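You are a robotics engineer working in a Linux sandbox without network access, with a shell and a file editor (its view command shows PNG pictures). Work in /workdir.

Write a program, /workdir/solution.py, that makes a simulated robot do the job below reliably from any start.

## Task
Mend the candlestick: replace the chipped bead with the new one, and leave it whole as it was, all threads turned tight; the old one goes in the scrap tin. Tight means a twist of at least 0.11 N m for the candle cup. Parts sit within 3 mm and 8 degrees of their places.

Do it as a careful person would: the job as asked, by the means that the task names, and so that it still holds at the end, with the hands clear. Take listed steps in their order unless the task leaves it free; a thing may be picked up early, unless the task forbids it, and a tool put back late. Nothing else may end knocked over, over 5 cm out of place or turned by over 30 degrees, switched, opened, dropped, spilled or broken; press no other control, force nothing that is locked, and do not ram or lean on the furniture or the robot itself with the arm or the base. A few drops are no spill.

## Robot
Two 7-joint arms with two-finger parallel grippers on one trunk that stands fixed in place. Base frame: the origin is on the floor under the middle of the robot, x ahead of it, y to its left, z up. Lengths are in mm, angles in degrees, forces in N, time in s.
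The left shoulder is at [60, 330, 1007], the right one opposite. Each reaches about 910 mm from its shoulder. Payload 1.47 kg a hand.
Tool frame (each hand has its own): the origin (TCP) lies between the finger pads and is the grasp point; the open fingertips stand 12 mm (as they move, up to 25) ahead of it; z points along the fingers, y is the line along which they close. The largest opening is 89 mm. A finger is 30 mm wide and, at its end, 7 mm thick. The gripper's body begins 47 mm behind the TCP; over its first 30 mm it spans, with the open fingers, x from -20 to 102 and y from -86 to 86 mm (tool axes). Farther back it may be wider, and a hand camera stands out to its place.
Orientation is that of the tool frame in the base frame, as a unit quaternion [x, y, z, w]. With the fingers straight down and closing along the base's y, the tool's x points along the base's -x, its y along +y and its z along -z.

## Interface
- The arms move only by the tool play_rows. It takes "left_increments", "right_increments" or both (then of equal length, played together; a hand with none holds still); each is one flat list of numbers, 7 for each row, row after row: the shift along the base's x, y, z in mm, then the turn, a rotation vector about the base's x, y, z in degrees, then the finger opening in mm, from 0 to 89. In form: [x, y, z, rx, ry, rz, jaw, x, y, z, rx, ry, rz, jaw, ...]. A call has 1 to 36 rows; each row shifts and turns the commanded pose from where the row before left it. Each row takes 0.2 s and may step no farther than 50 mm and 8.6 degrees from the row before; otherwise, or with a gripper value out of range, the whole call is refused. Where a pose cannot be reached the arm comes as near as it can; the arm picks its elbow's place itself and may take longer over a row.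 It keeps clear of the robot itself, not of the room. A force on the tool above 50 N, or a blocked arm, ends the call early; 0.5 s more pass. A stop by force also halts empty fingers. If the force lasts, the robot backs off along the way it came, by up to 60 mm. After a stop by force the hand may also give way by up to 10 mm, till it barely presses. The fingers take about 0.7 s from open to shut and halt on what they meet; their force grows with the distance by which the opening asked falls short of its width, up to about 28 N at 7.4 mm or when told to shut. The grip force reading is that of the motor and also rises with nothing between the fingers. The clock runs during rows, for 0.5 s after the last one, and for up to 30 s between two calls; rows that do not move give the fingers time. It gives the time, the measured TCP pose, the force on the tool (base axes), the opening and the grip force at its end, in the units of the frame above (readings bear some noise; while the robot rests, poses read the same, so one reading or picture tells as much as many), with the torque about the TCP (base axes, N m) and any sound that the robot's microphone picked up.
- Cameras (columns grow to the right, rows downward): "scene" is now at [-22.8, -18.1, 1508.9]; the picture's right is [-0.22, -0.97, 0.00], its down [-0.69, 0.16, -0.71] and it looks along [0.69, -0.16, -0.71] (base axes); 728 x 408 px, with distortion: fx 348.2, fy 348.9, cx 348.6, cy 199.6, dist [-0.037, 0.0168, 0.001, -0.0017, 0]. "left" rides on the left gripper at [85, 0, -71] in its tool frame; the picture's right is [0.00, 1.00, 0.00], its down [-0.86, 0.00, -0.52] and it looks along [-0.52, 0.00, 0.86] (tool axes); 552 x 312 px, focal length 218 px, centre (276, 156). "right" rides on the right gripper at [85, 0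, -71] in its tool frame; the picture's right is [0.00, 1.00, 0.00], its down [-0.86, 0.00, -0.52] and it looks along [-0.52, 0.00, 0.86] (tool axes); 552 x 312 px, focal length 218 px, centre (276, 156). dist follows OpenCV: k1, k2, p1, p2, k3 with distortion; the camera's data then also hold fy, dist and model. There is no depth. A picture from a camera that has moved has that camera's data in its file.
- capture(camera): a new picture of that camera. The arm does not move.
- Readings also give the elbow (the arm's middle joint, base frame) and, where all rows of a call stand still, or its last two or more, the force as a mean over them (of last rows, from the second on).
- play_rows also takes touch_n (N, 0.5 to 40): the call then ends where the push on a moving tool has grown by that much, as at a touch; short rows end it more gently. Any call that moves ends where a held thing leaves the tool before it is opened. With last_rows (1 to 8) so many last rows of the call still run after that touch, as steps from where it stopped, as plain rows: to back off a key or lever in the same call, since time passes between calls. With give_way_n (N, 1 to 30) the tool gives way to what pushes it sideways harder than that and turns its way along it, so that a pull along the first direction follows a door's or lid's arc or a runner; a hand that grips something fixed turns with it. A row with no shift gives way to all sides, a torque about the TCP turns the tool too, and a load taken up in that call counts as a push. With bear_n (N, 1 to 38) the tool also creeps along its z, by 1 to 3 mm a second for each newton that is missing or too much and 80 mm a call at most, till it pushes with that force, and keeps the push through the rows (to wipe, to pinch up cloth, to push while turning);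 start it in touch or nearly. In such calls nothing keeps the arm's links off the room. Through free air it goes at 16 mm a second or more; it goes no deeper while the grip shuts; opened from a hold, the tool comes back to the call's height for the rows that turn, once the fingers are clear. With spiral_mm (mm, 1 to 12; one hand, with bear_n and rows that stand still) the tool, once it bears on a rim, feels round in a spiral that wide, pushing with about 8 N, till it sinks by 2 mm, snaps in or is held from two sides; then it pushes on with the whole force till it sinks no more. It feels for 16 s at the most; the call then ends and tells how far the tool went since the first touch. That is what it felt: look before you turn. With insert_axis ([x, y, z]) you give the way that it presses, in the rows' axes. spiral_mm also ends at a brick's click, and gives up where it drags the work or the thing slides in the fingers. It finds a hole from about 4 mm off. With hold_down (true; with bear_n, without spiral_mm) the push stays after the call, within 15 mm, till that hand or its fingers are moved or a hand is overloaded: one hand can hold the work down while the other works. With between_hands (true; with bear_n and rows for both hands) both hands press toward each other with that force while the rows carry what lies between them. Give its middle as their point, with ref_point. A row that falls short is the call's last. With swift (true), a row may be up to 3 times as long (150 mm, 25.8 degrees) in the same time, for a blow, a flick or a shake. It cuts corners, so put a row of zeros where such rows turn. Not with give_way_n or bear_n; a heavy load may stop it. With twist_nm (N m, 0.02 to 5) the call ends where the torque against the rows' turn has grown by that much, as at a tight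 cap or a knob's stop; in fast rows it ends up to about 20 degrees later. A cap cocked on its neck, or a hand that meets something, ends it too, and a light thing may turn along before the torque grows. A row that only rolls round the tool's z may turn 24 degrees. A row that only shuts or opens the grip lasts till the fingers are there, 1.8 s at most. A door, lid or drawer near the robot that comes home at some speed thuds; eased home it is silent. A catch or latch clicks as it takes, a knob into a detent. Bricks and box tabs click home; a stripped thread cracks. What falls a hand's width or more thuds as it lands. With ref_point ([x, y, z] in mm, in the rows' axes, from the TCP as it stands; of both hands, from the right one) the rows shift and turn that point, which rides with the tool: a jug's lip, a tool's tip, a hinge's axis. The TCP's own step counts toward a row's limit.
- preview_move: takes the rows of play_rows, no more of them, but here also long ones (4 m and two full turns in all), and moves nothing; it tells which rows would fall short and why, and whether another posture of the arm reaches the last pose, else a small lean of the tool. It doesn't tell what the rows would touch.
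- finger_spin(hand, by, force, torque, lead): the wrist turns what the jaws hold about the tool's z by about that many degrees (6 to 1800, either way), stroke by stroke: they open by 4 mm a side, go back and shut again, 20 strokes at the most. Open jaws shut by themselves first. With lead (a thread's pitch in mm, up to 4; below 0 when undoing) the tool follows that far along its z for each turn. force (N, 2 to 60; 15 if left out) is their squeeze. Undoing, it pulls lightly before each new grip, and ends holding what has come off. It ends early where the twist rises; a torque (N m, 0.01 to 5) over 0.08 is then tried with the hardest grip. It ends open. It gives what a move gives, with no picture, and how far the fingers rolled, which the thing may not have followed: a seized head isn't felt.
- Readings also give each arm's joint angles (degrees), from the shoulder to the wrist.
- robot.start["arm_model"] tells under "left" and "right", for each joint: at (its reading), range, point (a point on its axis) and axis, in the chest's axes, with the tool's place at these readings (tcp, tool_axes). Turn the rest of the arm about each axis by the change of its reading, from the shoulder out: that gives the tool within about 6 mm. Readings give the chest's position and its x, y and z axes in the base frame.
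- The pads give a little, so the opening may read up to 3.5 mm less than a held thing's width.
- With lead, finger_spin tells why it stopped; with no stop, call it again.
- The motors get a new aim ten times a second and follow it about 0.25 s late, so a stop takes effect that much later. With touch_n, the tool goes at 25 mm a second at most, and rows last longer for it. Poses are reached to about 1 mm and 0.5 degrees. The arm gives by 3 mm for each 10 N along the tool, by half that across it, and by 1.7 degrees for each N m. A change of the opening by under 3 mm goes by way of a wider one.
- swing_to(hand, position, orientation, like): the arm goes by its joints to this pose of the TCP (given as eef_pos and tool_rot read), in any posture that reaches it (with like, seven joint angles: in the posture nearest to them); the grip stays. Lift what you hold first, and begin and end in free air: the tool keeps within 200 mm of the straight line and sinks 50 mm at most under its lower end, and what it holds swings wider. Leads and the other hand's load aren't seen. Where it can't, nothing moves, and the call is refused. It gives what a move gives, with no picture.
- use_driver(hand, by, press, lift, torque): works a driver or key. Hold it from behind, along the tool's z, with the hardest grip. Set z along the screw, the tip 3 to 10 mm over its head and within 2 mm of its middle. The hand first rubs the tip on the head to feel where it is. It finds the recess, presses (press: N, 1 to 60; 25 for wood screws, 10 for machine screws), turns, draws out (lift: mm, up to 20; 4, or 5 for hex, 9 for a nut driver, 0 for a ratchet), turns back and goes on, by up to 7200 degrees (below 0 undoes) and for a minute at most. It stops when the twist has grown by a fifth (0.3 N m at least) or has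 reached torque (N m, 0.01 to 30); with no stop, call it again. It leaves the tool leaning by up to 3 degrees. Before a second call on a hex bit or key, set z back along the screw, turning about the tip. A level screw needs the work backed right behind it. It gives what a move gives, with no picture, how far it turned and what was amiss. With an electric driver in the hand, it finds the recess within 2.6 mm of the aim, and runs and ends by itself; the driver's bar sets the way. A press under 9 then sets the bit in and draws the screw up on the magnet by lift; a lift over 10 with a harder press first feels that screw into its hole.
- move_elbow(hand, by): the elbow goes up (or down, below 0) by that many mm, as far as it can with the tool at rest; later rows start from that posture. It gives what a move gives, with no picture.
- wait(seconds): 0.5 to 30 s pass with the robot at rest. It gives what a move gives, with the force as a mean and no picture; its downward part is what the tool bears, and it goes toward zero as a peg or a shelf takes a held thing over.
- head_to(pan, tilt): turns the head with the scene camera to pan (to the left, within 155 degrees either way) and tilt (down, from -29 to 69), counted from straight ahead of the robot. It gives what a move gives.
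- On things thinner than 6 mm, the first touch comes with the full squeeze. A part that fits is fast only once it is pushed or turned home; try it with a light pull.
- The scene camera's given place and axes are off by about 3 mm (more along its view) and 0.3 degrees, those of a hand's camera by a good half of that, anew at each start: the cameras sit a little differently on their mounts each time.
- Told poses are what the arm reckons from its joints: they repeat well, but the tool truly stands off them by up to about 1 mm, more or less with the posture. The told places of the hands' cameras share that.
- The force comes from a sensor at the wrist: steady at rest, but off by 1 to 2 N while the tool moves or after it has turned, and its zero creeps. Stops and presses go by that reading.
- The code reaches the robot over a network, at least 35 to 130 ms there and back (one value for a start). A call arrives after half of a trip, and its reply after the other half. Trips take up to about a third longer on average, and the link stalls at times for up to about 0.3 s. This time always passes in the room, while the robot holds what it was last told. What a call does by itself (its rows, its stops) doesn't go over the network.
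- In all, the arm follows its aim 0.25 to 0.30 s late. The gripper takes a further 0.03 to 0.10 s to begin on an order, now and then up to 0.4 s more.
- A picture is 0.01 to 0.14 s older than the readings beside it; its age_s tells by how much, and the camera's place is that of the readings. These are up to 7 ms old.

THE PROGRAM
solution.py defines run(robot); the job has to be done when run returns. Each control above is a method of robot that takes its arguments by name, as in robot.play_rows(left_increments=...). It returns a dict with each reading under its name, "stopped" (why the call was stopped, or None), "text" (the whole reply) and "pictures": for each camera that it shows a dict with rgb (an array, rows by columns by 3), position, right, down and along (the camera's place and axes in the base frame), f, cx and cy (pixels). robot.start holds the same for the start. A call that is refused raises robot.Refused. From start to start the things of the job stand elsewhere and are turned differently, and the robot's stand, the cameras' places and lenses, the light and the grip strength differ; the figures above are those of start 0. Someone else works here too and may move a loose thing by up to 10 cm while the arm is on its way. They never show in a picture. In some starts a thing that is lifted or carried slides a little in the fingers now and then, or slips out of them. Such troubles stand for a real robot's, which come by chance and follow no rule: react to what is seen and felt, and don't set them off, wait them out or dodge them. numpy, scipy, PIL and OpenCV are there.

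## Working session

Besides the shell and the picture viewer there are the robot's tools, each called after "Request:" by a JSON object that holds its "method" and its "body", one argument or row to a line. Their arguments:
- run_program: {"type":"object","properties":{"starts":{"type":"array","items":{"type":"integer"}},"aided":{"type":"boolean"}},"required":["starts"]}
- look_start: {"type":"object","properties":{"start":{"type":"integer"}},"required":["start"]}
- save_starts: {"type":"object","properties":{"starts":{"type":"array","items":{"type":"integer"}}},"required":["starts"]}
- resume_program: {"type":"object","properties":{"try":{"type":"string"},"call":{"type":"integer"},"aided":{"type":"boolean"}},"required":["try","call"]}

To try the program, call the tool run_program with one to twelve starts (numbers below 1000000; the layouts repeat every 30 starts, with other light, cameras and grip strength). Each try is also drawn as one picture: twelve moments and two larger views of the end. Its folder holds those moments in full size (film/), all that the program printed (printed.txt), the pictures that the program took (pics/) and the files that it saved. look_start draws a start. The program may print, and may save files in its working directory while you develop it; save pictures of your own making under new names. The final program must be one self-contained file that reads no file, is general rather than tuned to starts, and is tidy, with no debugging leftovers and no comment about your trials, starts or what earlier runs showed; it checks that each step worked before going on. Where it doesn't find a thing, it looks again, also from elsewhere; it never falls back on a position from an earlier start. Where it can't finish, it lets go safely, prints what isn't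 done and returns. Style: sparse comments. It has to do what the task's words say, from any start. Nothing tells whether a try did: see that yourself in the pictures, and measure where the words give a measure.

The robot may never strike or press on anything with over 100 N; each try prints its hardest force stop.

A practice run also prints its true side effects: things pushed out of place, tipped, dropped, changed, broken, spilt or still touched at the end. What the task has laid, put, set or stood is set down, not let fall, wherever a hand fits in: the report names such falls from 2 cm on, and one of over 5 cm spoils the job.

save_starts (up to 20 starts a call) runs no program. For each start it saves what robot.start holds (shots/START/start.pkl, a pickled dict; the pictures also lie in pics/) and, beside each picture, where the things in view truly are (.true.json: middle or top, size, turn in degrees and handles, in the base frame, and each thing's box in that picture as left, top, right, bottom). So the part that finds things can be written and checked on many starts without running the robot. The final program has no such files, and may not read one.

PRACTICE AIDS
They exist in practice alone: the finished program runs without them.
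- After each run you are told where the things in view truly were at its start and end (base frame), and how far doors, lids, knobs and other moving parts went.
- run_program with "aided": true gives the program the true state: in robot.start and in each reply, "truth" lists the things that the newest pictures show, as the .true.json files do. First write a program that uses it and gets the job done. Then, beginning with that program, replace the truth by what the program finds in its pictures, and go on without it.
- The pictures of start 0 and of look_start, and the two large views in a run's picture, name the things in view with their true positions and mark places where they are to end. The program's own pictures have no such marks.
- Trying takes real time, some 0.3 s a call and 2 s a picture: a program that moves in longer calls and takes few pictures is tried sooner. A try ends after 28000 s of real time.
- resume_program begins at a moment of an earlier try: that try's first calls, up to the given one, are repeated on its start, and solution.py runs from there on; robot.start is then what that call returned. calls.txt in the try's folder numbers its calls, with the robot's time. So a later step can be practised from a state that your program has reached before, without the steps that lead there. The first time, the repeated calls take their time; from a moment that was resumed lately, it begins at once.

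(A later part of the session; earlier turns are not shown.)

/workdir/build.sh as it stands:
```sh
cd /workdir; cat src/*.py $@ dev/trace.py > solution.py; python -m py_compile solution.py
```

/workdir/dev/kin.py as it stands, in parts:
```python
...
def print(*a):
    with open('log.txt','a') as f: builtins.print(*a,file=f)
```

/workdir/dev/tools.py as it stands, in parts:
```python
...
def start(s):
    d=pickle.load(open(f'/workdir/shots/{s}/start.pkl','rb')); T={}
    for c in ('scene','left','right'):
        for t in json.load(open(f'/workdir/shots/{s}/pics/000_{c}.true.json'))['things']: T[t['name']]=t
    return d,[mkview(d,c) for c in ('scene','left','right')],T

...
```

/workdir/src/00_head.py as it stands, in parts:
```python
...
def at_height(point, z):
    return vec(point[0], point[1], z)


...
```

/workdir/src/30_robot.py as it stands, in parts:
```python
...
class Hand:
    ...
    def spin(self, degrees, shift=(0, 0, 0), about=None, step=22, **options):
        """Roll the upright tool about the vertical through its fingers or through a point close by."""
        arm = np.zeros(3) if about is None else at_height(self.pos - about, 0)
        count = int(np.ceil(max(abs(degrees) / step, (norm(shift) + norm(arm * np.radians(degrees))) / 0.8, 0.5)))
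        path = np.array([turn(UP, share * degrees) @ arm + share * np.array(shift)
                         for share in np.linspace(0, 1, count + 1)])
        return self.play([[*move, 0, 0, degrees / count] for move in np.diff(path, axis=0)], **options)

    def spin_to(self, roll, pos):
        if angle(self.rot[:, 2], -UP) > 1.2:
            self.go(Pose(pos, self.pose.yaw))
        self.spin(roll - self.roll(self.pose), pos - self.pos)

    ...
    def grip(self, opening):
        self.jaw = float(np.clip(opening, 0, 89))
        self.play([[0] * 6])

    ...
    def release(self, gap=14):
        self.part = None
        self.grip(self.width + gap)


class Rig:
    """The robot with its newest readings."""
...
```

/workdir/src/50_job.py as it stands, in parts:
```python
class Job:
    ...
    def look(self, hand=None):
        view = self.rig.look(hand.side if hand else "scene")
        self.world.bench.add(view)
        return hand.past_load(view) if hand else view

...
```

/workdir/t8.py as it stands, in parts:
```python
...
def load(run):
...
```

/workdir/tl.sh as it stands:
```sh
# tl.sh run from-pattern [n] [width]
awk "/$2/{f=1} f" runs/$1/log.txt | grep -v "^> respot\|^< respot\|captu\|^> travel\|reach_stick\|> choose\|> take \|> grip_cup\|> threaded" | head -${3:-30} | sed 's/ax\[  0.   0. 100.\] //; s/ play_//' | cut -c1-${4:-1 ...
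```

```bash
cd /workdir; cat dev/probe.py; cat > dev/probe2.py <<'E'


def run(robot):
    s = robot.start
    print({k: v for k, v in s.items() if k.startswith('left_') or k in ('stopped', 'time')})
    print([(t['name'], t['centre'], t.get('yaw'), t.get('tilt')) for t in s.get('truth') or [] if t['name'] in ('candlestick foot', 'candle cup')])
    import pickle
    st = pickle.load(open('/workdir/runs/033_start222/start.pkl', 'rb')) if 'arm_model' not in s else s
    s['arm_model'] = st['arm_model']
    rig = Rig(robot); hand = rig.hands['left']; hand.jaw = 0
    rig.look('scene')
    for k in range(3):
        p = hand.pos
        hand.release(10)
        hand.spin_to(40, at_height(p, 948)); hand.grip(0)
        if k == 0:
            hand.spin(-80, step=3, bear_n=8, give_way_n=1, twist_nm=0.21)
        else:
            for _ in range(5): hand.spin(-12, step=3, bear_n=(8, 13)[k - 1], give_way_n=1)
        rig.look('scene')
E
sh build.sh dev/probe2.py
```

```text
# ---- development: measures the twist at which the finished cup turns on
_inspect = Job.inspect
def _inspect2(self):
    _inspect(self)
    hand = self.main
    self.surround(self.world.cup, 20); self.grip_cup(20)
    def state():
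        t = {x['name']: x for x in self.rig.state.get('truth') or []}
        return round(float(hand.read('ft_torque')[2]), 2), t.get('candle cup', {}).get('yaw'), t.get('candlestick foot', {}).get('yaw')
    out = [state()]
    for _ in range(12):
        hand.spin(-1.5, bear_n=8)
        out.append(state())
    print('probe', ' '.join(f'{a}/{b}' for a, b, c in out), 'foot', out[0][2], out[-1][2])
    hand.release(10); self.travel(hand, hand.rest)
Job.inspect = _inspect2
```

Request:
{"method": "resume_program", "body": {
  "try": "032_start222",
  "call": 194,
  "aided": true
}}

```text
start 222: the program ran to its end; ended at 416 s after 25 calls; force stops 0; side effects: stick dish is still touched; stick cup is still touched; picture: runs/034_start222/film.png
truly, at the start (base frame, mm): candlestick foot middle [567.0, 104.0, 839.0], turned -86.0 degrees; large blue bead middle [567.0, 104.0, 801.0], turned -86.0 degrees; large yellow bead middle [567.0, 104.0, 823.0], turned -86.0 degrees; large red bead middle [567.0, 104.0, 843.0], turned -86.0 degrees; large yellow bead middle [567.0, 104.0, 863.0], turned -86.0 degrees; new bead middle [743.0, 91.0, 775.0], turned -56.0 degrees; brass drip dish middle [567.0, 104.0, 907.0], turned -86.0 degrees; candle cup middle [567.0, 104.0, 929.0], turned -86.0 degrees; chipped bead middle [567.0, 104.0, 885.0], turned -86.0 degrees; stick scrap top [560.0, -95.0, 764.0], turned -102.0 degrees; scrap tin middle [560.0, -95.0, 774.0], turned -102.0 degrees; spare bead tray middle [515.0, 265.0, 766.0], turned -90.0 degrees
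truly, at the end (base frame, mm): candlestick foot middle [570.0, 112.0, 839.0], turned -154.0 degrees; large blue bead middle [570.0, 112.0, 801.0], turned -153.0 degrees; large yellow bead middle [570.0, 112.0, 823.0], turned -153.0 degrees; large red bead middle [570.0, 112.0, 843.0], turned -153.0 degrees; large yellow bead middle [570.0, 112.0, 863.0], turned -153.0 degrees; new bead middle [570.0, 112.0, 885.0], turned -85.0 degrees; brass drip dish middle [569.0, 112.0, 908.0], turned -146.0 degrees; candle cup middle [570.0, 112.0, 930.0], turned -21.0 degrees; chipped bead middle [563.0, -94.0, 779.0], turned -104.0 degrees; stick scrap top [561.0, -95.0, 764.0], turned -102.0 degrees; spare bead tray middle [515.0, 265.0, 766.0], turned -90.0 degrees; scrap tin middle [561.0, -95.0, 774.0], turned -102.0 degrees; small flowered vase middle [749.0, 303.0, 789.0], turned -150.0 degrees; tape measure rewind button middle [802.0, 334.0, 802.0], slid to -0.0 (shut 0.0, open 1.0); round wooden tray middle [784.0, 331.0, 766.0], turned -150.0 degrees; fabric covered tape measure middle [802.0, 334.0, 790.0], turned -150.0 degrees
truly, parts that move: tape measure rewind button slides from 0 (shut) to 1 (open) mm: -0 at the start, -0 to -0 on the way, -0 at the end
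{'stopped': None, 'time': 379.6, 'left_eef_pos': [566.6, 117.9, 947.1], 'left_tool_rot': [0.855, -0.518, 0.01, 0.003], 'left_wrist_force': [2.8, 1.1, 7.7], 'left_ft_torque': [-0.07, -0.02, 0.04], 'left_grip_width': 26.4, 'left_grasp_force': 22.0, 'left_joint angles': [9.7, 15.6, 14.3, 101.4, -3.7, 62.4, -37.3], 'left_elbow': [184.1, 296.0, 1276.2]}
[('candlestick foot', [570.0, 112.0, 839.0], -154.0, 0), ('candle cup', [570.0, 112.0, 930.0], 168.0, 0)]
```

```bash
cd /workdir; cut -c1-260 runs/034_start222/log.txt
```

```text
1 379.6 captu scene
2 381.2 play_ l n1 d[0. 0. 0. 0.] j36 -> [566.6 117.9 947.1] [-62.4 -1.3 0.3] F[0.1 0.0 -0.1] T0.0 w36.3
3 382.0 play_ l n1 d[0. 0. 0.9 0. ] j36 -> [564.2 117.8 941.3] [-62.4 0.7 -0.2] F[-0.1 -0.1 0.1] T0.0 w36.3
4 384.4 play_ l n9 d[2.4 0.1 6.7 79.6] j36 -> [566.2 116.5 947.2] [17.1 0.9 -0.4] F[0.1 -2.2 -1.0] T-0.03 w36.9 <cup 570 112 930 180 0>
5 385.7 play_ l n1 d[0. 0. 0. 0.] j0 -> [566.6 115.5 948.9] [16.9 0.7 -0.8] F[1.0 -4.3 0.8] T0.0 w26.1 <foot 569 114 840 -153 1> <new 569 115 886 -89 1> <dish 569 115 909 -169 1> <cup 569 116 931 -180 1> HELD[2.7 -0. 17.9 0.1]
6 391.7 play_ l n27 d[ 0. 0. 0. -80.] j0 bear_=8 give_=1 twist=0.21 -> [569.2 113.9 947.4] [-62.8 0.6 0.1] F[-0.3 0.8 8.8] T0.01 w26.1 <foot 570 112 839 -153 0> <new 570 112 885 -89 0> <dish 570 112 907 -169 0> <cup 570 112 930 101 0>
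7 391.7 captu scene
8 393.4 play_ l n1 d[0. 0. 0. 0.] j36 -> [569.2 114.1 947.3] [-62.8 0.6 0.1] F[0.2 0.1 -0.2] T0.0 w36.0
9 394.8 play_ l n4 d[0. -0.2 0.7 79.8] j36 -> [566.1 111.9 941.5] [16.8 1. -0.4] F[0.0 -0.2 -0.6] T0.0 w36.0
10 395.9 play_ l n1 d[0. 0. 0. 0.] j0 -> [566.6 111.4 941.5] [16.9 1. -0.4] F[1.7 -2.6 -0.5] T0.0 w26.4 <dish 570 112 908 -169 0> HELD[3.6 0.3 11.4 1.1]
11 397.3 play_ l n4 d[ 0. 0. 0. -12.] j0 bear_=8 give_=1 -> [566.8 111.6 941.4] [5.2 0.9 -0.2] F[0.1 0.7 7.1] T0.02 w26.4 <dish 570 112 907 -169 0> <cup 570 112 930 89 0>
12 398.7 play_ l n4 d[ 0. 0. 0. -12.] j0 bear_=8 give_=1 -> [566.8 112.3 941.4] [-6.9 0.9 -0.2] F[0.0 0.3 7.3] T0.02 w26.4 <cup 570 112 930 77 0>
13 400.2 play_ l n4 d[ 0. 0. 0. -12.] j0 bear_=8 give_=1 -> [567.0 113.1 941.3] [-19.1 0.8 -0. ] F[-0.4 1.9 7.7] T0.02 w26.4 <cup 570 112 930 65 0>
14 401.6 play_ l n4 d[ 0. 0. 0. -12.] j0 bear_=8 give_=1 -> [567.2 113.5 941.2] [-30.9 0.8 0. ] F[-1.1 2.5 9.6] T0.03 w26.4 <cup 570 112 930 53 0>
15 403.0 play_ l n4 d[ 0. 0. 0. -12.] j0 bear_=8 give_=1 -> [567.6 114.0 941.1] [-42.8 0.7 0.2] F[1.4 2.1 8.4] T0.03 w26.4 <cup 570 112 930 41 0>
16 403.0 captu scene
17 404.6 play_ l n1 d[0. 0. 0. 0.] j36 -> [567.6 114.0 941.1] [-42.8 0.7 0.2] F[0.0 0.0 -0.3] T0.0 w36.3
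18 407.1 play_ l n9 d[0. 0. 6.9 59.8] j36 -> [564.9 113.6 941.1] [16.5 1.4 -0.3] F[-0.1 0.0 -0.3] T0.0 w36.3 <new 570 112 885 -85 0> <dish 569 112 907 -131 0>
19 408.1 play_ l n1 d[0. 0. 0. 0.] j0 -> [565.3 111.3 941.7] [16.4 1.3 -0.3] F[1.7 -2.8 -0.4] T0.0 w26.7 <foot 570 112 840 -154 0> <new 570 113 885 -85 0> <dish 569 113 908 -131 0> <cup 569 112 930 41 0> HELD[4. 0.3 11.6 1.3]
20 409.5 play_ l n4 d[ 0. 0. 0. -12.] j0 bear_=13 give_=1 -> [565.7 111.7 940.4] [5. 0.7 -0.2] F[0.3 0.5 12.0] T0.02 w26.4 <foot 570 112 839 -154 0> <new 570 112 885 -85 0> <dish 569 112 907 -131 0> <cup 570 112 930 28 0>
21 411.0 play_ l n4 d[ 0. 0. 0. -12.] j0 bear_=13 give_=1 -> [565.8 112.4 940.5] [-7.3 0.3 -0. ] F[-0.7 2.1 13.8] T0.03 w26.4 <cup 570 112 930 15 0>
22 412.4 play_ l n4 d[ 0. 0. 0. -12.] j0 bear_=13 give_=1 -> [566.0 113.3 940.3] [-19.3 0.2 0.1] F[-0.2 1.6 12.2] T0.02 w26.4 <cup 570 112 930 3 0>
23 413.9 play_ l n4 d[ 0. 0. 0. -12.] j0 bear_=13 give_=1 -> [566.0 114.2 939.9] [-31.1 -0. 0.3] F[2.6 0.7 11.4] T0.03 w26.4 <dish 569 113 908 -134 1> <cup 570 112 930 -9 0>
24 415.3 play_ l n4 d[ 0. 0. 0. -12.] j0 bear_=13 give_=1 -> [566.9 114.6 939.4] [-43.2 -0. 0.3] F[2.5 1.4 12.0] T0.04 w26.4 <new 570 112 885 -85 1> <dish 569 112 908 -146 2> <cup 570 112 930 -21 0> SLID cup [4. 0.3 11.6 1.3]->[4. -0.2 9.4 0.3]
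25 415.3 captu scene
```

```bash
cd /workdir; cat > solution.py <<'E'
def run(robot):
    s = robot.start
    print({k[5:]: v for k, v in s.items() if k.startswith('left_') and 'joint' not in k and 'elbow' not in k}, s['stopped'])
    t = robot.capture(camera='scene')['truth']
    print([(t['name'], t['centre'], t.get('yaw'), t.get('tilt')) for t in t if t['name'] in ('candlestick foot', 'candle cup', 'new bead')])
E
```

```text
(no output)
```

Request:
{"method": "resume_program", "body": {
  "try": "032_start222",
  "call": 157,
  "aided": true
}}

```text
start 222: the program ran to its end; ended at 288 s after 1 calls; force stops 0; side effects: stick cup is still touched; picture: runs/035_start222/film.png
truly, at the start (base frame, mm): candlestick foot middle [567.0, 104.0, 839.0], turned -86.0 degrees; large blue bead middle [567.0, 104.0, 801.0], turned -86.0 degrees; large yellow bead middle [567.0, 104.0, 823.0], turned -86.0 degrees; large red bead middle [567.0, 104.0, 843.0], turned -86.0 degrees; large yellow bead middle [567.0, 104.0, 863.0], turned -86.0 degrees; new bead middle [743.0, 91.0, 775.0], turned -56.0 degrees; brass drip dish middle [567.0, 104.0, 907.0], turned -86.0 degrees; candle cup middle [567.0, 104.0, 929.0], turned -86.0 degrees; chipped bead middle [567.0, 104.0, 885.0], turned -86.0 degrees; stick scrap top [560.0, -95.0, 764.0], turned -102.0 degrees; scrap tin middle [560.0, -95.0, 774.0], turned -102.0 degrees; spare bead tray middle [515.0, 265.0, 766.0], turned -90.0 degrees
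truly, at the end (base frame, mm): candlestick foot middle [566.0, 105.0, 839.0], turned -86.0 degrees; large blue bead middle [566.0, 105.0, 801.0], turned -86.0 degrees; large yellow bead middle [566.0, 105.0, 823.0], turned -86.0 degrees; large red bead middle [566.0, 105.0, 843.0], turned -86.0 degrees; large yellow bead middle [566.0, 105.0, 863.0], turned -86.0 degrees; new bead middle [565.0, 105.0, 885.0], turned -21.0 degrees; brass drip dish middle [566.0, 105.0, 907.0], turned -101.0 degrees; candle cup middle [566.0, 105.0, 933.0], turned -92.0 degrees; chipped bead middle [563.0, -94.0, 779.0], turned -104.0 degrees; stick scrap top [561.0, -95.0, 764.0], turned -102.0 degrees; spare bead tray middle [515.0, 265.0, 766.0], turned -90.0 degrees; scrap tin middle [561.0, -95.0, 774.0], turned -102.0 degrees; small flowered vase middle [749.0, 303.0, 789.0], turned -150.0 degrees; tape measure rewind button middle [802.0, 334.0, 802.0], slid to -0.0 (shut 0.0, open 1.0); round wooden tray middle [784.0, 331.0, 766.0], turned -150.0 degrees; fabric covered tape measure middle [802.0, 334.0, 790.0], turned -150.0 degrees
truly, parts that move: tape measure rewind button slides from 0 (shut) to 1 (open) mm: -0 at the start, -0 to -0 on the way, -0 at the end
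{'eef_pos': [565.8, 104.6, 947.6], 'tool_rot': [-0.056, 0.998, 0.0, 0.002], 'wrist_force': [3.2, 0.0, 1.2], 'ft_torque': [-0.04, -0.01, 0.03], 'grip_width': 26.4, 'grasp_force': 22.0} None
[('candlestick foot', [566.0, 105.0, 839.0], -86.0, 0), ('new bead', [565.0, 105.0, 885.0], -21.0, 0), ('candle cup', [566.0, 105.0, 933.0], -92.0, 0)]
```

Request:
{"method": "resume_program", "body": {
  "try": "032_start222",
  "call": 165,
  "aided": true
}}

```text
start 222: the program ran to its end; ended at 308 s after 1 calls; force stops 0; side effects: stick cup is still touched; picture: runs/036_start222/film.png
truly, at the start (base frame, mm): candlestick foot middle [567.0, 104.0, 839.0], turned -86.0 degrees; large blue bead middle [567.0, 104.0, 801.0], turned -86.0 degrees; large yellow bead middle [567.0, 104.0, 823.0], turned -86.0 degrees; large red bead middle [567.0, 104.0, 843.0], turned -86.0 degrees; large yellow bead middle [567.0, 104.0, 863.0], turned -86.0 degrees; new bead middle [743.0, 91.0, 775.0], turned -56.0 degrees; brass drip dish middle [567.0, 104.0, 907.0], turned -86.0 degrees; candle cup middle [567.0, 104.0, 929.0], turned -86.0 degrees; chipped bead middle [567.0, 104.0, 885.0], turned -86.0 degrees; stick scrap top [560.0, -95.0, 764.0], turned -102.0 degrees; scrap tin middle [560.0, -95.0, 774.0], turned -102.0 degrees; spare bead tray middle [515.0, 265.0, 766.0], turned -90.0 degrees
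truly, at the end (base frame, mm): candlestick foot middle [567.0, 110.0, 839.0], turned -99.0 degrees; large blue bead middle [567.0, 110.0, 801.0], turned -99.0 degrees; large yellow bead middle [567.0, 110.0, 823.0], turned -99.0 degrees; large red bead middle [567.0, 110.0, 843.0], turned -99.0 degrees; large yellow bead middle [567.0, 110.0, 863.0], turned -99.0 degrees; new bead middle [566.0, 110.0, 885.0], turned -34.0 degrees; brass drip dish middle [567.0, 110.0, 907.0], turned -114.0 degrees; candle cup middle [567.0, 110.0, 932.0], turned 33.0 degrees; chipped bead middle [563.0, -94.0, 779.0], turned -104.0 degrees; stick scrap top [561.0, -95.0, 764.0], turned -102.0 degrees; spare bead tray middle [515.0, 265.0, 766.0], turned -90.0 degrees; scrap tin middle [561.0, -95.0, 774.0], turned -102.0 degrees; small flowered vase middle [749.0, 303.0, 789.0], turned -150.0 degrees; glue tube cap middle [728.0, 341.0, 770.0], turned -49.0 degrees; glue tube cap middle [745.0, 335.0, 770.0], turned -48.0 degrees; tape measure rewind button middle [802.0, 334.0, 802.0], slid to -0.0 (shut 0.0, open 1.0)
truly, parts that move: tape measure rewind button slides from 0 (shut) to 1 (open) mm: -0 at the start, -0 to -0 on the way, -0 at the end
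{'eef_pos': [567.5, 109.7, 947.1], 'tool_rot': [-0.057, 0.998, 0.001, -0.001], 'wrist_force': [-2.2, 3.9, 1.3], 'ft_torque': [0.0, 0.05, 0.02], 'grip_width': 26.7, 'grasp_force': 22.0} None
[('candlestick foot', [567.0, 110.0, 839.0], -99.0, 0), ('new bead', [566.0, 110.0, 885.0], -34.0, 0), ('candle cup', [567.0, 110.0, 932.0], 33.0, 0)]
```

```bash
cd /workdir; sh tl.sh 033_start222 "> tighten" 34 200; sed -i "s/ and 'joint' not in k and 'elbow' not in k//" solution.py
```

```text
> tighten
165 295.5 l n14 d[-1.6 -0.6 -2.5 299.8] j37 -> [566.2 108.3 947.9] [126.4 -0.1 0.1] F[-0.2 -0.3 -1.5] T-0.02 w36.9
166 296.6 l n1 d[0. 0. 0. 0.] j0 -> [566.2 107.4 948.0] [126.3 -0.1 0.1] F[-1.0 -1.0 -1.2] T0.0 w26.7 HELD[-1.6 -0.2 14. 0.1]
167 300.6 l n17 d[ 0. 0. -0.8 -300. ] j0 twist=0.21 -> [565.1 106.0 947.1] [-174.4 -0.2 -0. ] F[-1.7 -1.2 1.2] T0.01 w26.7 <foot 567 106 839 -85 0> <new 566 106 885 -62 0> <dish 566 105 907 -46 0> <cu
168 301.7 l n1 d[0. 0. 0. 0.] j37 -> [566.2 107.8 948.3] [-173.9 -0.2 -0. ] F[0.3 0.5 1.1] T0.0 w36.3
169 305.1 l n14 d[ 0.3 -0.9 -0.3 300.2] j37 -> [566.4 106.7 947.6] [126.3 -0.2 0.2] F[0.2 0.3 -0.2] T0.0 w36.3
170 306.1 l n1 d[0. 0. 0. 0.] j0 -> [566.4 106.2 947.7] [126.3 -0.2 0.2] F[0.5 -0.1 -0.1] T0.01 w26.7 HELD[-0.6 0.4 14.7 0.3]
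171 311.0 l n17 d[ 0. 0. -0.8 -300. ] j0 twist=0.21 -> [566.2 106.0 946.9] [-173.8 -0.2 0.1] F[0.2 0.1 1.5] T-0.01 w26.7 <cup 567 106 932 -30 0>
172 312.8 l n1 d[0. 0. 0. 0.] j37 -> [566.3 106.1 947.4] [-173.8 -0.2 0.1] F[0.2 0.5 1.4] T0.01 w36.3
173 316.3 l n14 d[ 0.2 0.8 0.6 299.9] j37 -> [566.5 107.9 947.3] [126.1 0.1 -0.2] F[0.1 0.2 0.0] T0.0 w36.3
174 317.3 l n1 d[0. 0. 0. 0.] j0 -> [565.9 107.3 947.2] [125.9 -0.1 -0.1] F[-2.4 -0.8 0.5] T-0.01 w26.7 HELD[-1.7 0.1 15.2 0.1]
175 321.4 l n17 d[ 0. 0. -0.8 -300. ] j0 twist=0.21 -> [565.2 106.1 946.7] [-174.6 -0.2 -0. ] F[-1.7 -1.7 1.1] T0.02 w26.7 <dish 566 105 908 -46 0> <cup 567 106 932 29 0>
176 322.4 l n1 d[0. 0. 0. 0.] j37 -> [566.1 108.2 947.6] [-174.2 -0.2 -0. ] F[0.1 0.6 1.1] T0.01 w36.3 <foot 566 106 839 -85 0> <dish 566 105 907 -46 0> <cup 566 106 931 29 0>
177 325.9 l n14 d[ 0.4 -1.3 0.4 300.5] j37 -> [566.7 107.0 947.3] [126.7 -0.1 -0.1] F[-0.4 0.1 0.0] T0.0 w36.3
178 326.9 l n1 d[0. 0. 0. 0.] j0 -> [566.2 106.4 947.8] [126.6 -0.1 -0.1] F[-0.2 0.3 0.0] T0.01 w26.7 HELD[-0.2 -0.4 16.8 0.1]
179 331.8 l n17 d[ 0. 0. -0.8 -300. ] j0 twist=0.21 -> [566.2 106.0 946.7] [-173.6 -0.1 -0.1] F[0.9 -0.2 -0.8] T-0.01 w26.7 <cup 566 106 931 89 0>
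180 333.6 l n1 d[0. 0. 0. 0.] j37 -> [566.3 106.3 947.6] [-173.6 -0.1 -0.1] F[0.1 0.6 1.2] T0.0 w36.3
181 337.1 l n14 d[ 0.2 0.6 0.4 299.7] j37 -> [566.6 106.8 947.5] [126.4 -0.1 0.1] F[-0.1 0.0 -0.1] T-0.01 w36.3
182 338.1 l n1 d[0. 0. 0. 0.] j0 -> [566.3 106.5 947.4] [126.3 -0.1 0.1] F[-0.9 -0.5 0.2] T0.0 w26.7 HELD[-0.3 -0.5 16.4 0.1]
183 342.9 l n17 d[ 0. 0. -0.8 -300. ] j0 twist=0.21 -> [566.3 106.3 946.8] [-174.2 -0.1 -0. ] F[1.0 0.2 -1.1] T-0.02 w26.7 <cup 566 106 930 148 0>
184 344.8 l n1 d[0. 0. 0. 0.] j37 -> [566.1 106.1 947.4] [-174.2 -0.1 -0. ] F[0.1 0.7 1.0] T0.01 w36.3
185 348.3 l n14 d[ 0.4 0.8 0.6 300.3] j37 -> [566.2 108.0 947.1] [126.4 -0.3 0. ] F[-0.2 0.0 -0.1] T0.0 w36.3
186 349.4 l n1 d[0. 0. 0. 0.] j0 -> [565.8 107.2 947.4] [126.4 -0.3 0. ] F[-2.2 -1.0 0.5] T0.0 w26.7 HELD[-1.2 -0.6 17.4 0.3]
187 353.4 l n17 d[ 0. 0. -0.8 -300. ] j0 twist=0.21 -> [565.4 106.6 946.7] [-174. -0.4 0.2] F[-1.2 -2.4 1.1] T0.01 w26.7 <foot 566 106 840 -85 0> <dish 566 106 908 -47 0> <cup 567 107 929 -152 0>
188 354.4 l n1 d[0. 0. 0. 0.] j37 -> [566.4 107.6 947.8] [-174. -0.3 -0.2] F[0.3 0.5 1.1] T0.01 w36.3 <foot 566 106 839 -85 0> <new 565 106 885 -62 0> <dish 566 105 907 -47 0> <cup 566 106 929 -152 0>
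189 356.9 l n9 d[ 0.1 -0.7 0.2 190.3] j37 -> [566.4 106.6 947.2] [16.9 0. -0.2] F[-0.1 -0.6 -1.7] T-0.01 w36.3
190 358.1 l n1 d[0. 0. 0. 0.] j0 -> [566.7 106.4 947.3] [16.8 0. -0.2] F[1.0 -2.3 -1.3] T0.01 w26.4 HELD[-0.8 0.1 18.3 0.2]
191 365.1 l n27 d[ 0. 0. 0. -80.] j0 bear_=8 give_=1 twist=0.21 -> [566.4 105.9 946.7] [-62.9 -0.5 0.1] F[0.2 0.0 7.9] T0.07 w26.4 <new 565 106 885 -63 0> <dish 566 105 907 -48 0> <cup 566 106 929 129
192 366.1 l n7 d[0. 0. 7. 0.] j0 touch=3.0 -> [566.4 105.9 946.7] [-63.1 -0.4 0.2] F[3.0 -1.0 0.0] T-0.05 w26.4 !TOUCH 2
193 367.6 l n7 d[0. 0. 7. 0.] j0 touch=3.0 -> [566.2 106.0 946.7] [-63.2 -0.4 0.1] F[3.2 -0.9 0.2] T-0.02 w26.4 !TOUCH 4
< threaded True cpu 0.0
194 368.6 l n1 d[0. 0. 0. 0.] j36 -> [565.2 106.0 947.0] [-63.2 -0.2 -0.3] F[-0.1 0.0 0.1] T0.0 w36.3
195 370.1 l n4 d[1.3 0.9 1. 79.3] j36 -> [566.5 106.5 947.9] [16.2 0.1 -0.1] F[0.1 -0.2 -0.5] T-0.01 w36.3
196 371.1 l n1 d[0. 0. 0. 0.] j0 -> [566.6 106.2 947.9] [16.2 0.1 -0.2] F[0.6 -1.3 -0.3] T0.01 w26.7 HELD[-0.6 -0. 18.9 0.3]
```

Request:
{"method": "resume_program", "body": {
  "try": "032_start222",
  "call": 162,
  "aided": true
}}

```text
start 222: the program ran to its end; ended at 300 s after 1 calls; force stops 0; side effects: none; picture: runs/037_start222/film.png
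truly, at the start (base frame, mm): candlestick foot middle [567.0, 104.0, 839.0], turned -86.0 degrees; large blue bead middle [567.0, 104.0, 801.0], turned -86.0 degrees; large yellow bead middle [567.0, 104.0, 823.0], turned -86.0 degrees; large red bead middle [567.0, 104.0, 843.0], turned -86.0 degrees; large yellow bead middle [567.0, 104.0, 863.0], turned -86.0 degrees; new bead middle [743.0, 91.0, 775.0], turned -56.0 degrees; brass drip dish middle [567.0, 104.0, 907.0], turned -86.0 degrees; candle cup middle [567.0, 104.0, 929.0], turned -86.0 degrees; chipped bead middle [567.0, 104.0, 885.0], turned -86.0 degrees; stick scrap top [560.0, -95.0, 764.0], turned -102.0 degrees; scrap tin middle [560.0, -95.0, 774.0], turned -102.0 degrees; spare bead tray middle [515.0, 265.0, 766.0], turned -90.0 degrees
truly, at the end (base frame, mm): candlestick foot middle [564.0, 103.0, 839.0], turned -89.0 degrees; large blue bead middle [564.0, 103.0, 801.0], turned -89.0 degrees; large yellow bead middle [564.0, 103.0, 823.0], turned -89.0 degrees; large red bead middle [564.0, 103.0, 843.0], turned -89.0 degrees; large yellow bead middle [564.0, 104.0, 863.0], turned -89.0 degrees; new bead middle [563.0, 103.0, 885.0], turned -25.0 degrees; brass drip dish middle [564.0, 104.0, 907.0], turned -104.0 degrees; candle cup middle [564.0, 103.0, 932.0], turned -33.0 degrees; chipped bead middle [563.0, -94.0, 779.0], turned -104.0 degrees; stick scrap top [561.0, -95.0, 764.0], turned -102.0 degrees; spare bead tray middle [515.0, 265.0, 766.0], turned -90.0 degrees; scrap tin middle [561.0, -95.0, 774.0], turned -102.0 degrees; small flowered vase middle [749.0, 303.0, 789.0], turned -150.0 degrees; glue tube cap middle [728.0, 341.0, 770.0], turned -49.0 degrees;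 glue tube cap middle [745.0, 335.0, 770.0], turned -48.0 degrees; tape measure rewind button middle [802.0, 334.0, 802.0], slid to -0.0 (shut 0.0, open 1.0)
truly, parts that move: tape measure rewind button slides from 0 (shut) to 1 (open) mm: -0 at the start, -0 to -0 on the way, -0 at the end
{'eef_pos': [562.5, 103.2, 946.2], 'tool_rot': [-0.046, 0.999, -0.001, -0.001], 'wrist_force': [0.2, 0.6, 1.1], 'mean force': [0.02, 0.77, 1.03], 'ft_torque': [-0.06, 0.03, 0.01], 'grip_width': 36.3, 'grasp_force': 0.2, 'joint angles': [-0.5, 18.4, 28.4, 99.3, -9.4, 64.7, -144.1], 'elbow': [196.0, 306.0, 1270.1]} None
[('candlestick foot', [564.0, 103.0, 839.0], -89.0, 0), ('new bead', [563.0, 103.0, 885.0], -25.0, 0), ('candle cup', [564.0, 103.0, 932.0], -33.0, 0)]
```

```bash
cd /workdir; cat > t10.py <<'E'
import glob,re,sys,numpy as np
np.set_printoptions(precision=1,suppress=True,linewidth=200)
num=lambda s:np.array([float(x) for x in re.findall(r'-?\d+\.?\d*(?:e[-+]\d+)?',s)])
from collections import defaultdict
S=defaultdict(list)
for d in sorted(glob.glob('runs/02[0-9]*/log.txt')+glob.glob('runs/03[03]*/log.txt')):
    cmd={}; cur=''; prev=''
    for l in open(d):
        if l.startswith('> ') and l.split()[1] in('unscrew','tighten','lift_off','inspect','start_cup'): cur=l.split()[1]
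        m=re.match(r'(\d+) (\S+) (\w+) ([lr]) n(\d+) d(\[.*?\]) j(\d+) (.*?)-> (\[.*?\]) (\[.*?\]) F(\[.*?\])',l)
        if not m: continue
        h=m[4]; dd=num(m[6]); p=num(m[9])
        if m[3]!='play_' or 'TOUCH' in l or 'stopped' in l: cmd[h]=p.copy(); prev='rebase:'+m[3]; continue
        if h not in cmd: continue
        cmd[h]=cmd[h]+dd[:3]; e=p-cmd[h]
        if 'bear' in m[8] or 'give' in m[8]: prev='soft'
        kind=('grip' if not dd.any() else 'spin' if abs(dd[3])>250 else 'move')+('H' if m[7]=='0' else 'O')
        S[(cur if cur in('unscrew','tighten') else '',kind,prev)].append((np.hypot(*e[:2]),e[2],d[5:-8],m[1]))
        if len(sys.argv)>1 and sys.argv[1] in d and cur in('unscrew','tighten'): print(m[1],kind,prev,dd,p,e,m[11])
for k,v in sorted(S.items()):
    a=np.array([x[:2] for x in v]); print(k,len(v),'xy',np.percentile(a[:,0],[50,90,99,100]),'z',np.percentile(a[:,1],[0,10,50,90,100]),max(v)[2:])
E
python t10.py 033_start222
```

```text
10 moveO rebase:swing [  1.1  -0.8  -0.2 -29.9] [564.9 104.2 975.2] [-0.1 -0.3 -0.2] [0.2 0.0 -0.2]
13 moveO rebase:move_ [  1.2   1.3 -29.8   0. ] [565.8 105.3 945.1] [-0.3 -0.1  0.1] [-0.1 -0.1 0.2]
14 moveO rebase:move_ [ 0.3  0.1  2.9 -0.4] [566.7 105.2 948. ] [ 0.3 -0.3  0.1] [0.0 0.0 0.3]
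15 gripH rebase:move_ [0. 0. 0. 0.] [566.5 104.6 948.1] [ 0.1 -0.9  0.2] [0.7 -2.1 0.0]
16 spinH rebase:move_ [  0.    0.    0.8 300. ] [566.5 105.2 948.7] [ 0.1 -0.3  0. ] [2.2 -2.5 -1.1]
19 gripO rebase:play_ [0. 0. 0. 0.] [566.7 105.1 948.9] [ 0.1 -0.1  0.2] [-0.1 0.0 0.0]
20 spinO rebase:play_ [  -0.6    0.3   -0.9 -299.7] [567.  106.2 947.7] [ 1.   0.7 -0.1] [-0.1 0.6 1.3]
21 gripH rebase:play_ [0. 0. 0. 0.] [566.7 104.6 947.5] [ 0.7 -0.9 -0.3] [0.7 -1.8 1.0]
22 spinH rebase:play_ [  0.    0.    0.8 300. ] [566.9 104.8 948.1] [ 0.9 -0.7 -0.5] [0.9 -2.0 -0.1]
25 gripO rebase:play_ [0. 0. 0. 0.] [566.3 105.5 948.7] [-0.5  0.7  0.6] [-0.1 0.0 0.0]
26 spinO rebase:play_ [  -0.2   -0.1   -0.7 -299.9] [566.2 104.7 947.8] [-0.4  0.   0.4] [0.1 0.5 1.4]
27 gripH rebase:play_ [0. 0. 0. 0.] [566.5 104.8 946.9] [-0.1  0.1 -0.5] [1.2 -1.2 1.7]
28 spinH rebase:play_ [  0.    0.    0.8 300. ] [566.8 105.3 947.7] [ 0.2  0.6 -0.5] [1.5 -2.7 -1.7]
31 gripO rebase:play_ [0. 0. 0. 0.] [566.9 105.3 947.8] [0.1 0.  0.1] [0.0 0.1 0.0]
32 spinO rebase:play_ [  -0.8    0.1    0.2 -300.2] [564.4 104.8 947.3] [-1.6 -0.6 -0.6] [0.1 0.8 1.1]
33 gripH rebase:play_ [0. 0. 0. 0.] [564.5 104.6 947.8] [-1.5 -0.8 -0.1] [0.6 -1.5 1.2]
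34 spinH rebase:play_ [  0.    0.    0.8 300. ] [565.2 108.2 948.7] [-0.8  2.8  0. ] [-0.9 2.7 0.6]
37 gripO rebase:play_ [0. 0. 0. 0.] [565.3 105.3 949.1] [ 0.1 -2.9  0.4] [0.1 -0.1 0.0]
38 spinO rebase:play_ [   0.8    0.1   -1.1 -300.2] [566.7 105.4 948.2] [ 0.7 -2.9  0.6] [0.6 0.6 1.1]
39 gripH rebase:play_ [0. 0. 0. 0.] [566.8 106.1 947.6] [ 0.8 -2.2  0. ] [0.5 2.4 1.9]
40 spinH rebase:play_ [  0.    0.    0.8 300. ] [566.7 106.3 948.6] [ 0.7 -2.   0.2] [0.7 2.5 -0.3]
43 gripO rebase:play_ [0. 0. 0. 0.] [566.8 105.3 948.5] [ 0.1 -1.  -0.1] [0.1 0.0 0.1]
44 spinO rebase:play_ [  -0.7    0.1   -0.5 -299.7] [565.5 105.  948.6] [-0.5 -1.4  0.5] [0.3 0.7 1.2]
45 gripH rebase:play_ [0. 0. 0. 0.] [565.9 106.  948.4] [-0.1 -0.4  0.3] [-0.6 2.7 1.5]
46 spinH rebase:play_ [  0.    0.    0.8 300. ] [566.5 107.  949.2] [0.5 0.6 0.3] [-0.2 2.9 -0.4]
49 gripO rebase:play_ [0. 0. 0. 0.] [566.5 105.3 949.5] [ 0.  -1.4  0.2] [-0.2 0.1 0.1]
50 spinO rebase:play_ [  -0.4    0.1   -1.5 -300.2] [566.5 105.2 947.8] [ 0.4 -1.6  0. ] [-0.3 0.5 1.2]
51 gripH rebase:play_ [0. 0. 0. 0.] [566.3 106.2 947.9] [ 0.2 -0.6  0.1] [0.5 2.7 1.2]
52 spinH rebase:play_ [  0.    0.    0.8 300. ] [566.4 106.5 948.9] [ 0.3 -0.3  0.3] [-0.2 2.1 -1.7]
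55 gripO rebase:play_ [0. 0. 0. 0.] [566.8 105.4 949.2] [ 0.3 -0.9  0.3] [-0.1 0.1 0.2]
56 spinO rebase:play_ [  -0.7   -0.    -1.2 -299.8] [566.4 105.7 947.7] [ 0.6 -0.6  0. ] [0.2 0.6 1.1]
57 gripH rebase:play_ [0. 0. 0. 0.] [566.5 106.  947.9] [ 0.7 -0.3  0.2] [0.3 1.5 1.5]
58 spinH rebase:play_ [  0.    0.    0.8 300. ] [566.6 105.8 949. ] [ 0.8 -0.5  0.5] [0.4 2.1 -0.3]
59 moveH rebase:play_ [0. 0. 7. 0.] [566.2 105.2 955.4] [ 0.4 -1.1 -0.1] [0.1 -0.1 -0.5]
165 spinO rebase:play_ [ -1.6  -0.6  -2.5 299.8] [566.2 108.3 947.9] [-0.2  2.6  0. ] [-0.2 -0.3 -1.5]
166 gripH rebase:play_ [0. 0. 0. 0.] [566.2 107.4 948. ] [-0.2  1.7  0.1] [-1.0 -1.0 -1.2]
167 spinH rebase:play_ [   0.     0.    -0.8 -300. ] [565.1 106.  947.1] [-1.3  0.3  0. ] [-1.7 -1.2 1.2]
168 gripO rebase:play_ [0. 0. 0. 0.] [566.2 107.8 948.3] [-0.2  2.1  1.2] [0.3 0.5 1.1]
169 spinO rebase:play_ [  0.3  -0.9  -0.3 300.2] [566.4 106.7 947.6] [-0.3  1.9  0.8] [0.2 0.3 -0.2]
170 gripH rebase:play_ [0. 0. 0. 0.] [566.4 106.2 947.7] [-0.3  1.4  0.9] [0.5 -0.1 -0.1]
171 spinH rebase:play_ [   0.     0.    -0.8 -300. ] [566.2 106.  946.9] [-0.5  1.2  0.9] [0.2 0.1 1.5]
172 gripO rebase:play_ [0. 0. 0. 0.] [566.3 106.1 947.4] [-0.4  1.3  1.4] [0.2 0.5 1.4]
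173 spinO rebase:play_ [  0.2   0.8   0.6 299.9] [566.5 107.9 947.3] [-0.4  2.3  0.7] [0.1 0.2 0.0]
174 gripH rebase:play_ [0. 0. 0. 0.] [565.9 107.3 947.2] [-1.   1.7  0.6] [-2.4 -0.8 0.5]
175 spinH rebase:play_ [   0.     0.    -0.8 -300. ] [565.2 106.1 946.7] [-1.7  0.5  0.9] [-1.7 -1.7 1.1]
176 gripO rebase:play_ [0. 0. 0. 0.] [566.1 108.2 947.6] [-0.8  2.6  1.8] [0.1 0.6 1.1]
177 spinO rebase:play_ [  0.4  -1.3   0.4 300.5] [566.7 107.  947.3] [-0.6  2.7  1.1] [-0.4 0.1 0.0]
178 gripH rebase:play_ [0. 0. 0. 0.] [566.2 106.4 947.8] [-1.1  2.1  1.6] [-0.2 0.3 0.0]
179 spinH rebase:play_ [   0.     0.    -0.8 -300. ] [566.2 106.  946.7] [-1.1  1.7  1.3] [0.9 -0.2 -0.8]
180 gripO rebase:play_ [0. 0. 0. 0.] [566.3 106.3 947.6] [-1.   2.   2.2] [0.1 0.6 1.2]
181 spinO rebase:play_ [  0.2   0.6   0.4 299.7] [566.6 106.8 947.5] [-0.9  1.9  1.7] [-0.1 0.0 -0.1]
182 gripH rebase:play_ [0. 0. 0. 0.] [566.3 106.5 947.4] [-1.2  1.6  1.6] [-0.9 -0.5 0.2]
183 spinH rebase:play_ [   0.     0.    -0.8 -300. ] [566.3 106.3 946.8] [-1.2  1.4  1.8] [1.0 0.2 -1.1]
184 gripO rebase:play_ [0. 0. 0. 0.] [566.1 106.1 947.4] [-1.4  1.2  2.4] [0.1 0.7 1.0]
185 spinO rebase:play_ [  0.4   0.8   0.6 300.3] [566.2 108.  947.1] [-1.7  2.3  1.5] [-0.2 0.0 -0.1]
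186 gripH rebase:play_ [0. 0. 0. 0.] [565.8 107.2 947.4] [-2.1  1.5  1.8] [-2.2 -1.0 0.5]
187 spinH rebase:play_ [   0.     0.    -0.8 -300. ] [565.4 106.6 946.7] [-2.5  0.9  1.9] [-1.2 -2.4 1.1]
188 gripO rebase:play_ [0. 0. 0. 0.] [566.4 107.6 947.8] [-1.5  1.9  3. ] [0.3 0.5 1.1]
189 moveO rebase:play_ [  0.1  -0.7   0.2 190.3] [566.4 106.6 947.2] [-1.6  1.6  2.2] [-0.1 -0.6 -1.7]
190 gripH rebase:play_ [0. 0. 0. 0.] [566.7 106.4 947.3] [-1.3  1.4  2.3] [1.0 -2.3 -1.3]
191 moveH soft [  0.   0.   0. -80.] [566.4 105.9 946.7] [-1.6  0.9  1.7] [0.2 0.0 7.9]
194 gripO rebase:play_ [0. 0. 0. 0.] [565.2 106.  947. ] [-1.   0.   0.3] [-0.1 0.0 0.1]
195 moveO rebase:play_ [ 1.3  0.9  1.  79.3] [566.5 106.5 947.9] [-1.  -0.4  0.2] [0.1 -0.2 -0.5]
196 gripH rebase:play_ [0. 0. 0. 0.] [566.6 106.2 947.9] [-0.9 -0.7  0.2] [0.6 -1.3 -0.3]
198 gripO rebase:play_ [0. 0. 0. 0.] [566.6 106.  947.5] [0.  0.  0.1] [0.0 0.0 -0.3]
199 moveO rebase:play_ [-0.1  0.9  0.5 27.5] [566.5 107.6 947.8] [ 0.   0.7 -0.1] [-0.2 -0.1 -0.7]
200 gripH rebase:play_ [0. 0. 0. 0.] [566.7 106.5 948.3] [ 0.2 -0.4  0.4] [1.4 -2.4 -0.3]
202 gripO rebase:play_ [0. 0. 0. 0.] [567.4 106.3 947.3] [0. 0. 0.] [-0.1 -0.2 -0.3]
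('', 'gripH', 'rebase:move_') 12 xy [1.2 2.1 2.1 2.1] z [-1.8 -1.2 -0.1  1.5  1.7] ('024_start70', '251')
('', 'gripH', 'rebase:play_') 523 xy [  0.8   1.5   3.5 113.9] z [-302.4   -0.9    0.     0.8    4.8] ('022_start70', '243')
('', 'gripH', 'soft') 84 xy [1.5 2.7 3.7 4. ] z [-2.7 -0.9  0.4  1.6  7. ] ('023_start76', '121')
('', 'gripO', 'rebase:move_') 1 xy [0.5 0.5 0.5 0.5] z [0.2 0.2 0.2 0.2 0.2] ('024_start80', '282')
('', 'gripO', 'rebase:play_') 645 xy [   0.1    1.2    2.5 1832.9] z [-64.4  -0.3  -0.1   0.1 250. ] ('029_start143', '132')
('', 'gripO', 'soft') 53 xy [1.4 2.7 3.4 3.6] z [-3.3 -1.3  0.2  1.6  8.5] ('022_start63', '65')
('', 'moveH', 'rebase:move_') 113 xy [0.6 1.3 2.3 3.5] z [-3.1 -1.  -0.2  0.6  1.9] ('024_start70', '371')
('', 'moveH', 'rebase:play_') 1303 xy [   0.8    1.7  644.9 1835.1] z [-304.7   -1.3   -0.1    1.   249.8] ('029_start143', '128')
('', 'moveH', 'soft') 1446 xy [0.9 2.  3.5 5.1] z [-8.7 -1.   0.2  1.4  7. ] ('020_start12', '92')
('', 'moveO', 'rebase:move_') 192 xy [0.9 1.8 2.4 3.9] z [-2.6 -1.2 -0.1  0.9  2.4] ('024_start78', '320')
('', 'moveO', 'rebase:play_') 3202 xy [   0.8    1.9    5.6 1833.3] z [-303.6   -1.4   -0.2    0.7  249.7] ('029_start143', '133')
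('', 'moveO', 'rebase:swing') 254 xy [0.8 1.6 2.  2.1] z [-2.  -1.   0.2  1.4  3.3] ('020_start23', '8')
('', 'moveO', 'soft') 507 xy [1.5 2.8 3.9 5.1] z [-10.5  -1.8   0.1   1.5   2.6] ('023_start76', '108')
('', 'spinH', 'soft') 70 xy [0.8 1.3 1.9 2. ] z [-3.1 -1.1 -0.9 -0.6 -0.4] ('029_start128', '157')
('', 'spinO', 'rebase:play_') 2 xy [2.7 3.  3.1 3.1] z [0.3 0.3 0.4 0.5 0.5] ('022_start62', '157')
('', 'spinO', 'soft') 6 xy [1.4 2.  2.3 2.4] z [-1.2 -1.   0.4  1.   1. ] ('022_start62', '131')
('tighten', 'gripH', 'rebase:play_') 642 xy [1.3 2.6 3.8 5.6] z [-1.7 -0.2  1.4  4.4  7.6] ('025_start109', '180')
('tighten', 'gripO', 'rebase:play_') 642 xy [1.2 2.4 3.7 4.2] z [-0.7 -0.1  1.3  4.3  8.5] ('023_start76', '287')
('tighten', 'moveH', 'soft') 71 xy [1.9 4.2 4.9 5. ] z [0.1 1.4 3.3 5.5 7.3] ('021_start42', '184')
('tighten', 'moveO', 'rebase:play_') 242 xy [1.  2.4 3.6 4.5] z [-1.2 -0.4  0.3  4.8  7.4] ('025_start109', '183')
('tighten', 'spinH', 'rebase:play_') 420 xy [1.4 2.5 4.  5.4] z [-1.9 -0.   1.7  4.2  6.9] ('025_start105', '176')
('tighten', 'spinO', 'rebase:play_') 420 xy [1.4 2.7 3.8 4.4] z [-1.7 -0.1  1.7  4.   7.2] ('025_start109', '179')
('unscrew', 'gripH', 'rebase:move_') 29 xy [0.7 1.2 1.7 1.8] z [-1.5 -0.7 -0.1  0.6  1.4] ('026_start70', '17')
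('unscrew', 'gripH', 'rebase:play_') 560 xy [0.8 1.5 2.  2.3] z [-1.8 -0.7  0.1  0.8  1.8] ('033_start222', '39')
('unscrew', 'gripH', 'rebase:swing') 51 xy [0.9 1.7 2.5 2.6] z [-1.7 -0.8 -0.1  1.1  1.6] ('020_start16', '14')
('unscrew', 'gripH', 'soft') 4 xy [0.6 1.  1.2 1.2] z [-0.8 -0.8 -0.8  0.3  0.8] ('024_start79', '75')
('unscrew', 'gripO', 'rebase:play_') 560 xy [0.9 1.6 2.4 3. ] z [-1.4 -0.2  0.1  0.3  1.2] ('021_start26', '42')
('unscrew', 'moveH', 'rebase:play_') 81 xy [1.  1.7 2.3 2.8] z [-2.5 -0.3  0.5  1.3  1.7] ('025_start103', '59')
('unscrew', 'moveH', 'soft') 2 xy [1.1 1.3 1.4 1.4] z [-0.7 -0.5  0.3  1.1  1.3] ('024_start79', '77')
('unscrew', 'moveO', 'rebase:move_') 61 xy [0.5 0.9 1.1 1.1] z [-2.  -0.7 -0.2  0.4  1.1] ('026_start81', '13')
('unscrew', 'moveO', 'rebase:swing') 187 xy [0.9 1.7 2.1 2.2] z [-2.5 -1.  -0.1  1.1  2. ] ('023_start70', '15')
('unscrew', 'moveO', 'soft') 9 xy [1.2 1.5 1.5 1.5] z [-1.1 -1.   0.   1.1  1.5] ('026_start79', '71')
('unscrew', 'spinH', 'rebase:move_') 29 xy [1.  1.5 1.7 1.7] z [-1.2 -0.7  0.   0.4  1.2] ('025_start107', '17')
('unscrew', 'spinH', 'rebase:play_') 560 xy [0.6 1.3 2.1 3.3] z [-1.8 -0.6  0.2  1.   2.1] ('021_start51', '21')
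('unscrew', 'spinH', 'rebase:swing') 51 xy [1.2 2.1 3.2 3.8] z [-1.8 -0.9 -0.1  1.2  1.8] ('020_start1', '15')
('unscrew', 'spinH', 'soft') 2 xy [1.2 1.4 1.5 1.5] z [-1.6 -1.1  1.   3.1  3.6] ('024_start79', '76')
('unscrew', 'spinO', 'rebase:play_') 560 xy [0.9 1.8 2.8 3.2] z [-2.1 -0.8  0.   0.8  2. ] ('025_start104', '32')
```

Request:
{"method": "resume_program", "body": {
  "try": "032_start224",
  "call": 111,
  "aided": true
}}

```text
start 224: the program ran to its end; ended at 202 s after 1 calls; force stops 0; side effects: stick bead is still touched; picture: runs/038_start224/film.png
truly, at the start (base frame, mm): candlestick foot middle [522.0, 87.0, 839.0], turned -57.0 degrees; large blue bead middle [522.0, 87.0, 801.0], turned -57.0 degrees; large yellow bead middle [522.0, 87.0, 823.0], turned -57.0 degrees; large red bead middle [522.0, 87.0, 843.0], turned -57.0 degrees; large yellow bead middle [522.0, 87.0, 863.0], turned -57.0 degrees; new bead middle [685.0, 87.0, 775.0], turned 60.0 degrees; brass drip dish middle [522.0, 87.0, 907.0], turned -57.0 degrees; candle cup middle [522.0, 87.0, 929.0], turned -57.0 degrees; chipped bead middle [522.0, 87.0, 885.0], turned -57.0 degrees; stick scrap top [541.0, -79.0, 764.0], turned -84.0 degrees; spare bead tray middle [560.0, 331.0, 766.0], turned -103.0 degrees; scrap tin middle [541.0, -79.0, 774.0], turned -84.0 degrees
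truly, at the end (base frame, mm): candlestick foot middle [522.0, 86.0, 839.0], turned -57.0 degrees; large blue bead middle [522.0, 86.0, 801.0], turned -57.0 degrees; large yellow bead middle [522.0, 86.0, 823.0], turned -57.0 degrees; large red bead middle [522.0, 86.0, 843.0], turned -57.0 degrees; large yellow bead middle [522.0, 86.0, 863.0], turned -57.0 degrees; new bead middle [523.0, 85.0, 932.0], turned -13.0 degrees; brass drip dish middle [649.0, 0.0, 767.0], turned 1.0 degrees; candle cup middle [624.0, 174.0, 779.0], turned 46.0 degrees; chipped bead middle [538.0, -85.0, 779.0], turned -24.0 degrees; stick scrap top [541.0, -79.0, 764.0], turned -84.0 degrees; scrap tin middle [541.0, -79.0, 774.0], turned -84.0 degrees; spare bead tray middle [560.0, 331.0, 766.0], turned -103.0 degrees; polished cabochon stone middle [725.0, -120.0, 765.0], turned -90.0 degrees; polished cabochon stone middle [750.0, -160.0, 765.0], turned -90.0 degrees; small flowered vase middle [749.0, 353.0, 789.0], turned -150.0 degrees; round medallion blank middle [720.0, -205.0, 762.0], turned -90.0 degrees
truly, parts that move: kitchen scale tare button slides from 0 (shut) to 2 (open) mm: -0 at the start, -0 to -0 on the way, -0 at the end; tape measure rewind button slides from 0 (shut) to 1 (open) mm: -0 at the start, -0 to -0 on the way, -0 at the end; packing drawer slides from 0 (shut) to 320 (open) mm: 0 at the start, 0 to 0 on the way, 0 at the end
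{'eef_pos': [522.6, 85.4, 942.6], 'tool_rot': [0.971, -0.239, 0.004, -0.002], 'wrist_force': [-0.2, 0.5, -0.2], 'ft_torque': [-0.01, 0.0, -0.01], 'grip_width': 40.0, 'grasp_force': 28.6, 'joint angles': [15.9, 11.4, 13.0, 107.4, -3.3, 61.1, 2.5], 'elbow': [161.1, 289.0, 1284.1]} stopped in row 16 (left hand): the force on the tool changed by as much as was asked; the commanded pose now lies on the row's line, as far along as the tool got
[('candlestick foot', [522.0, 86.0, 839.0], -57.0, 0), ('new bead', [523.0, 85.0, 932.0], -13.0, 0), ('candle cup', [624.0, 174.0, 779.0], 46.0, 0)]
```

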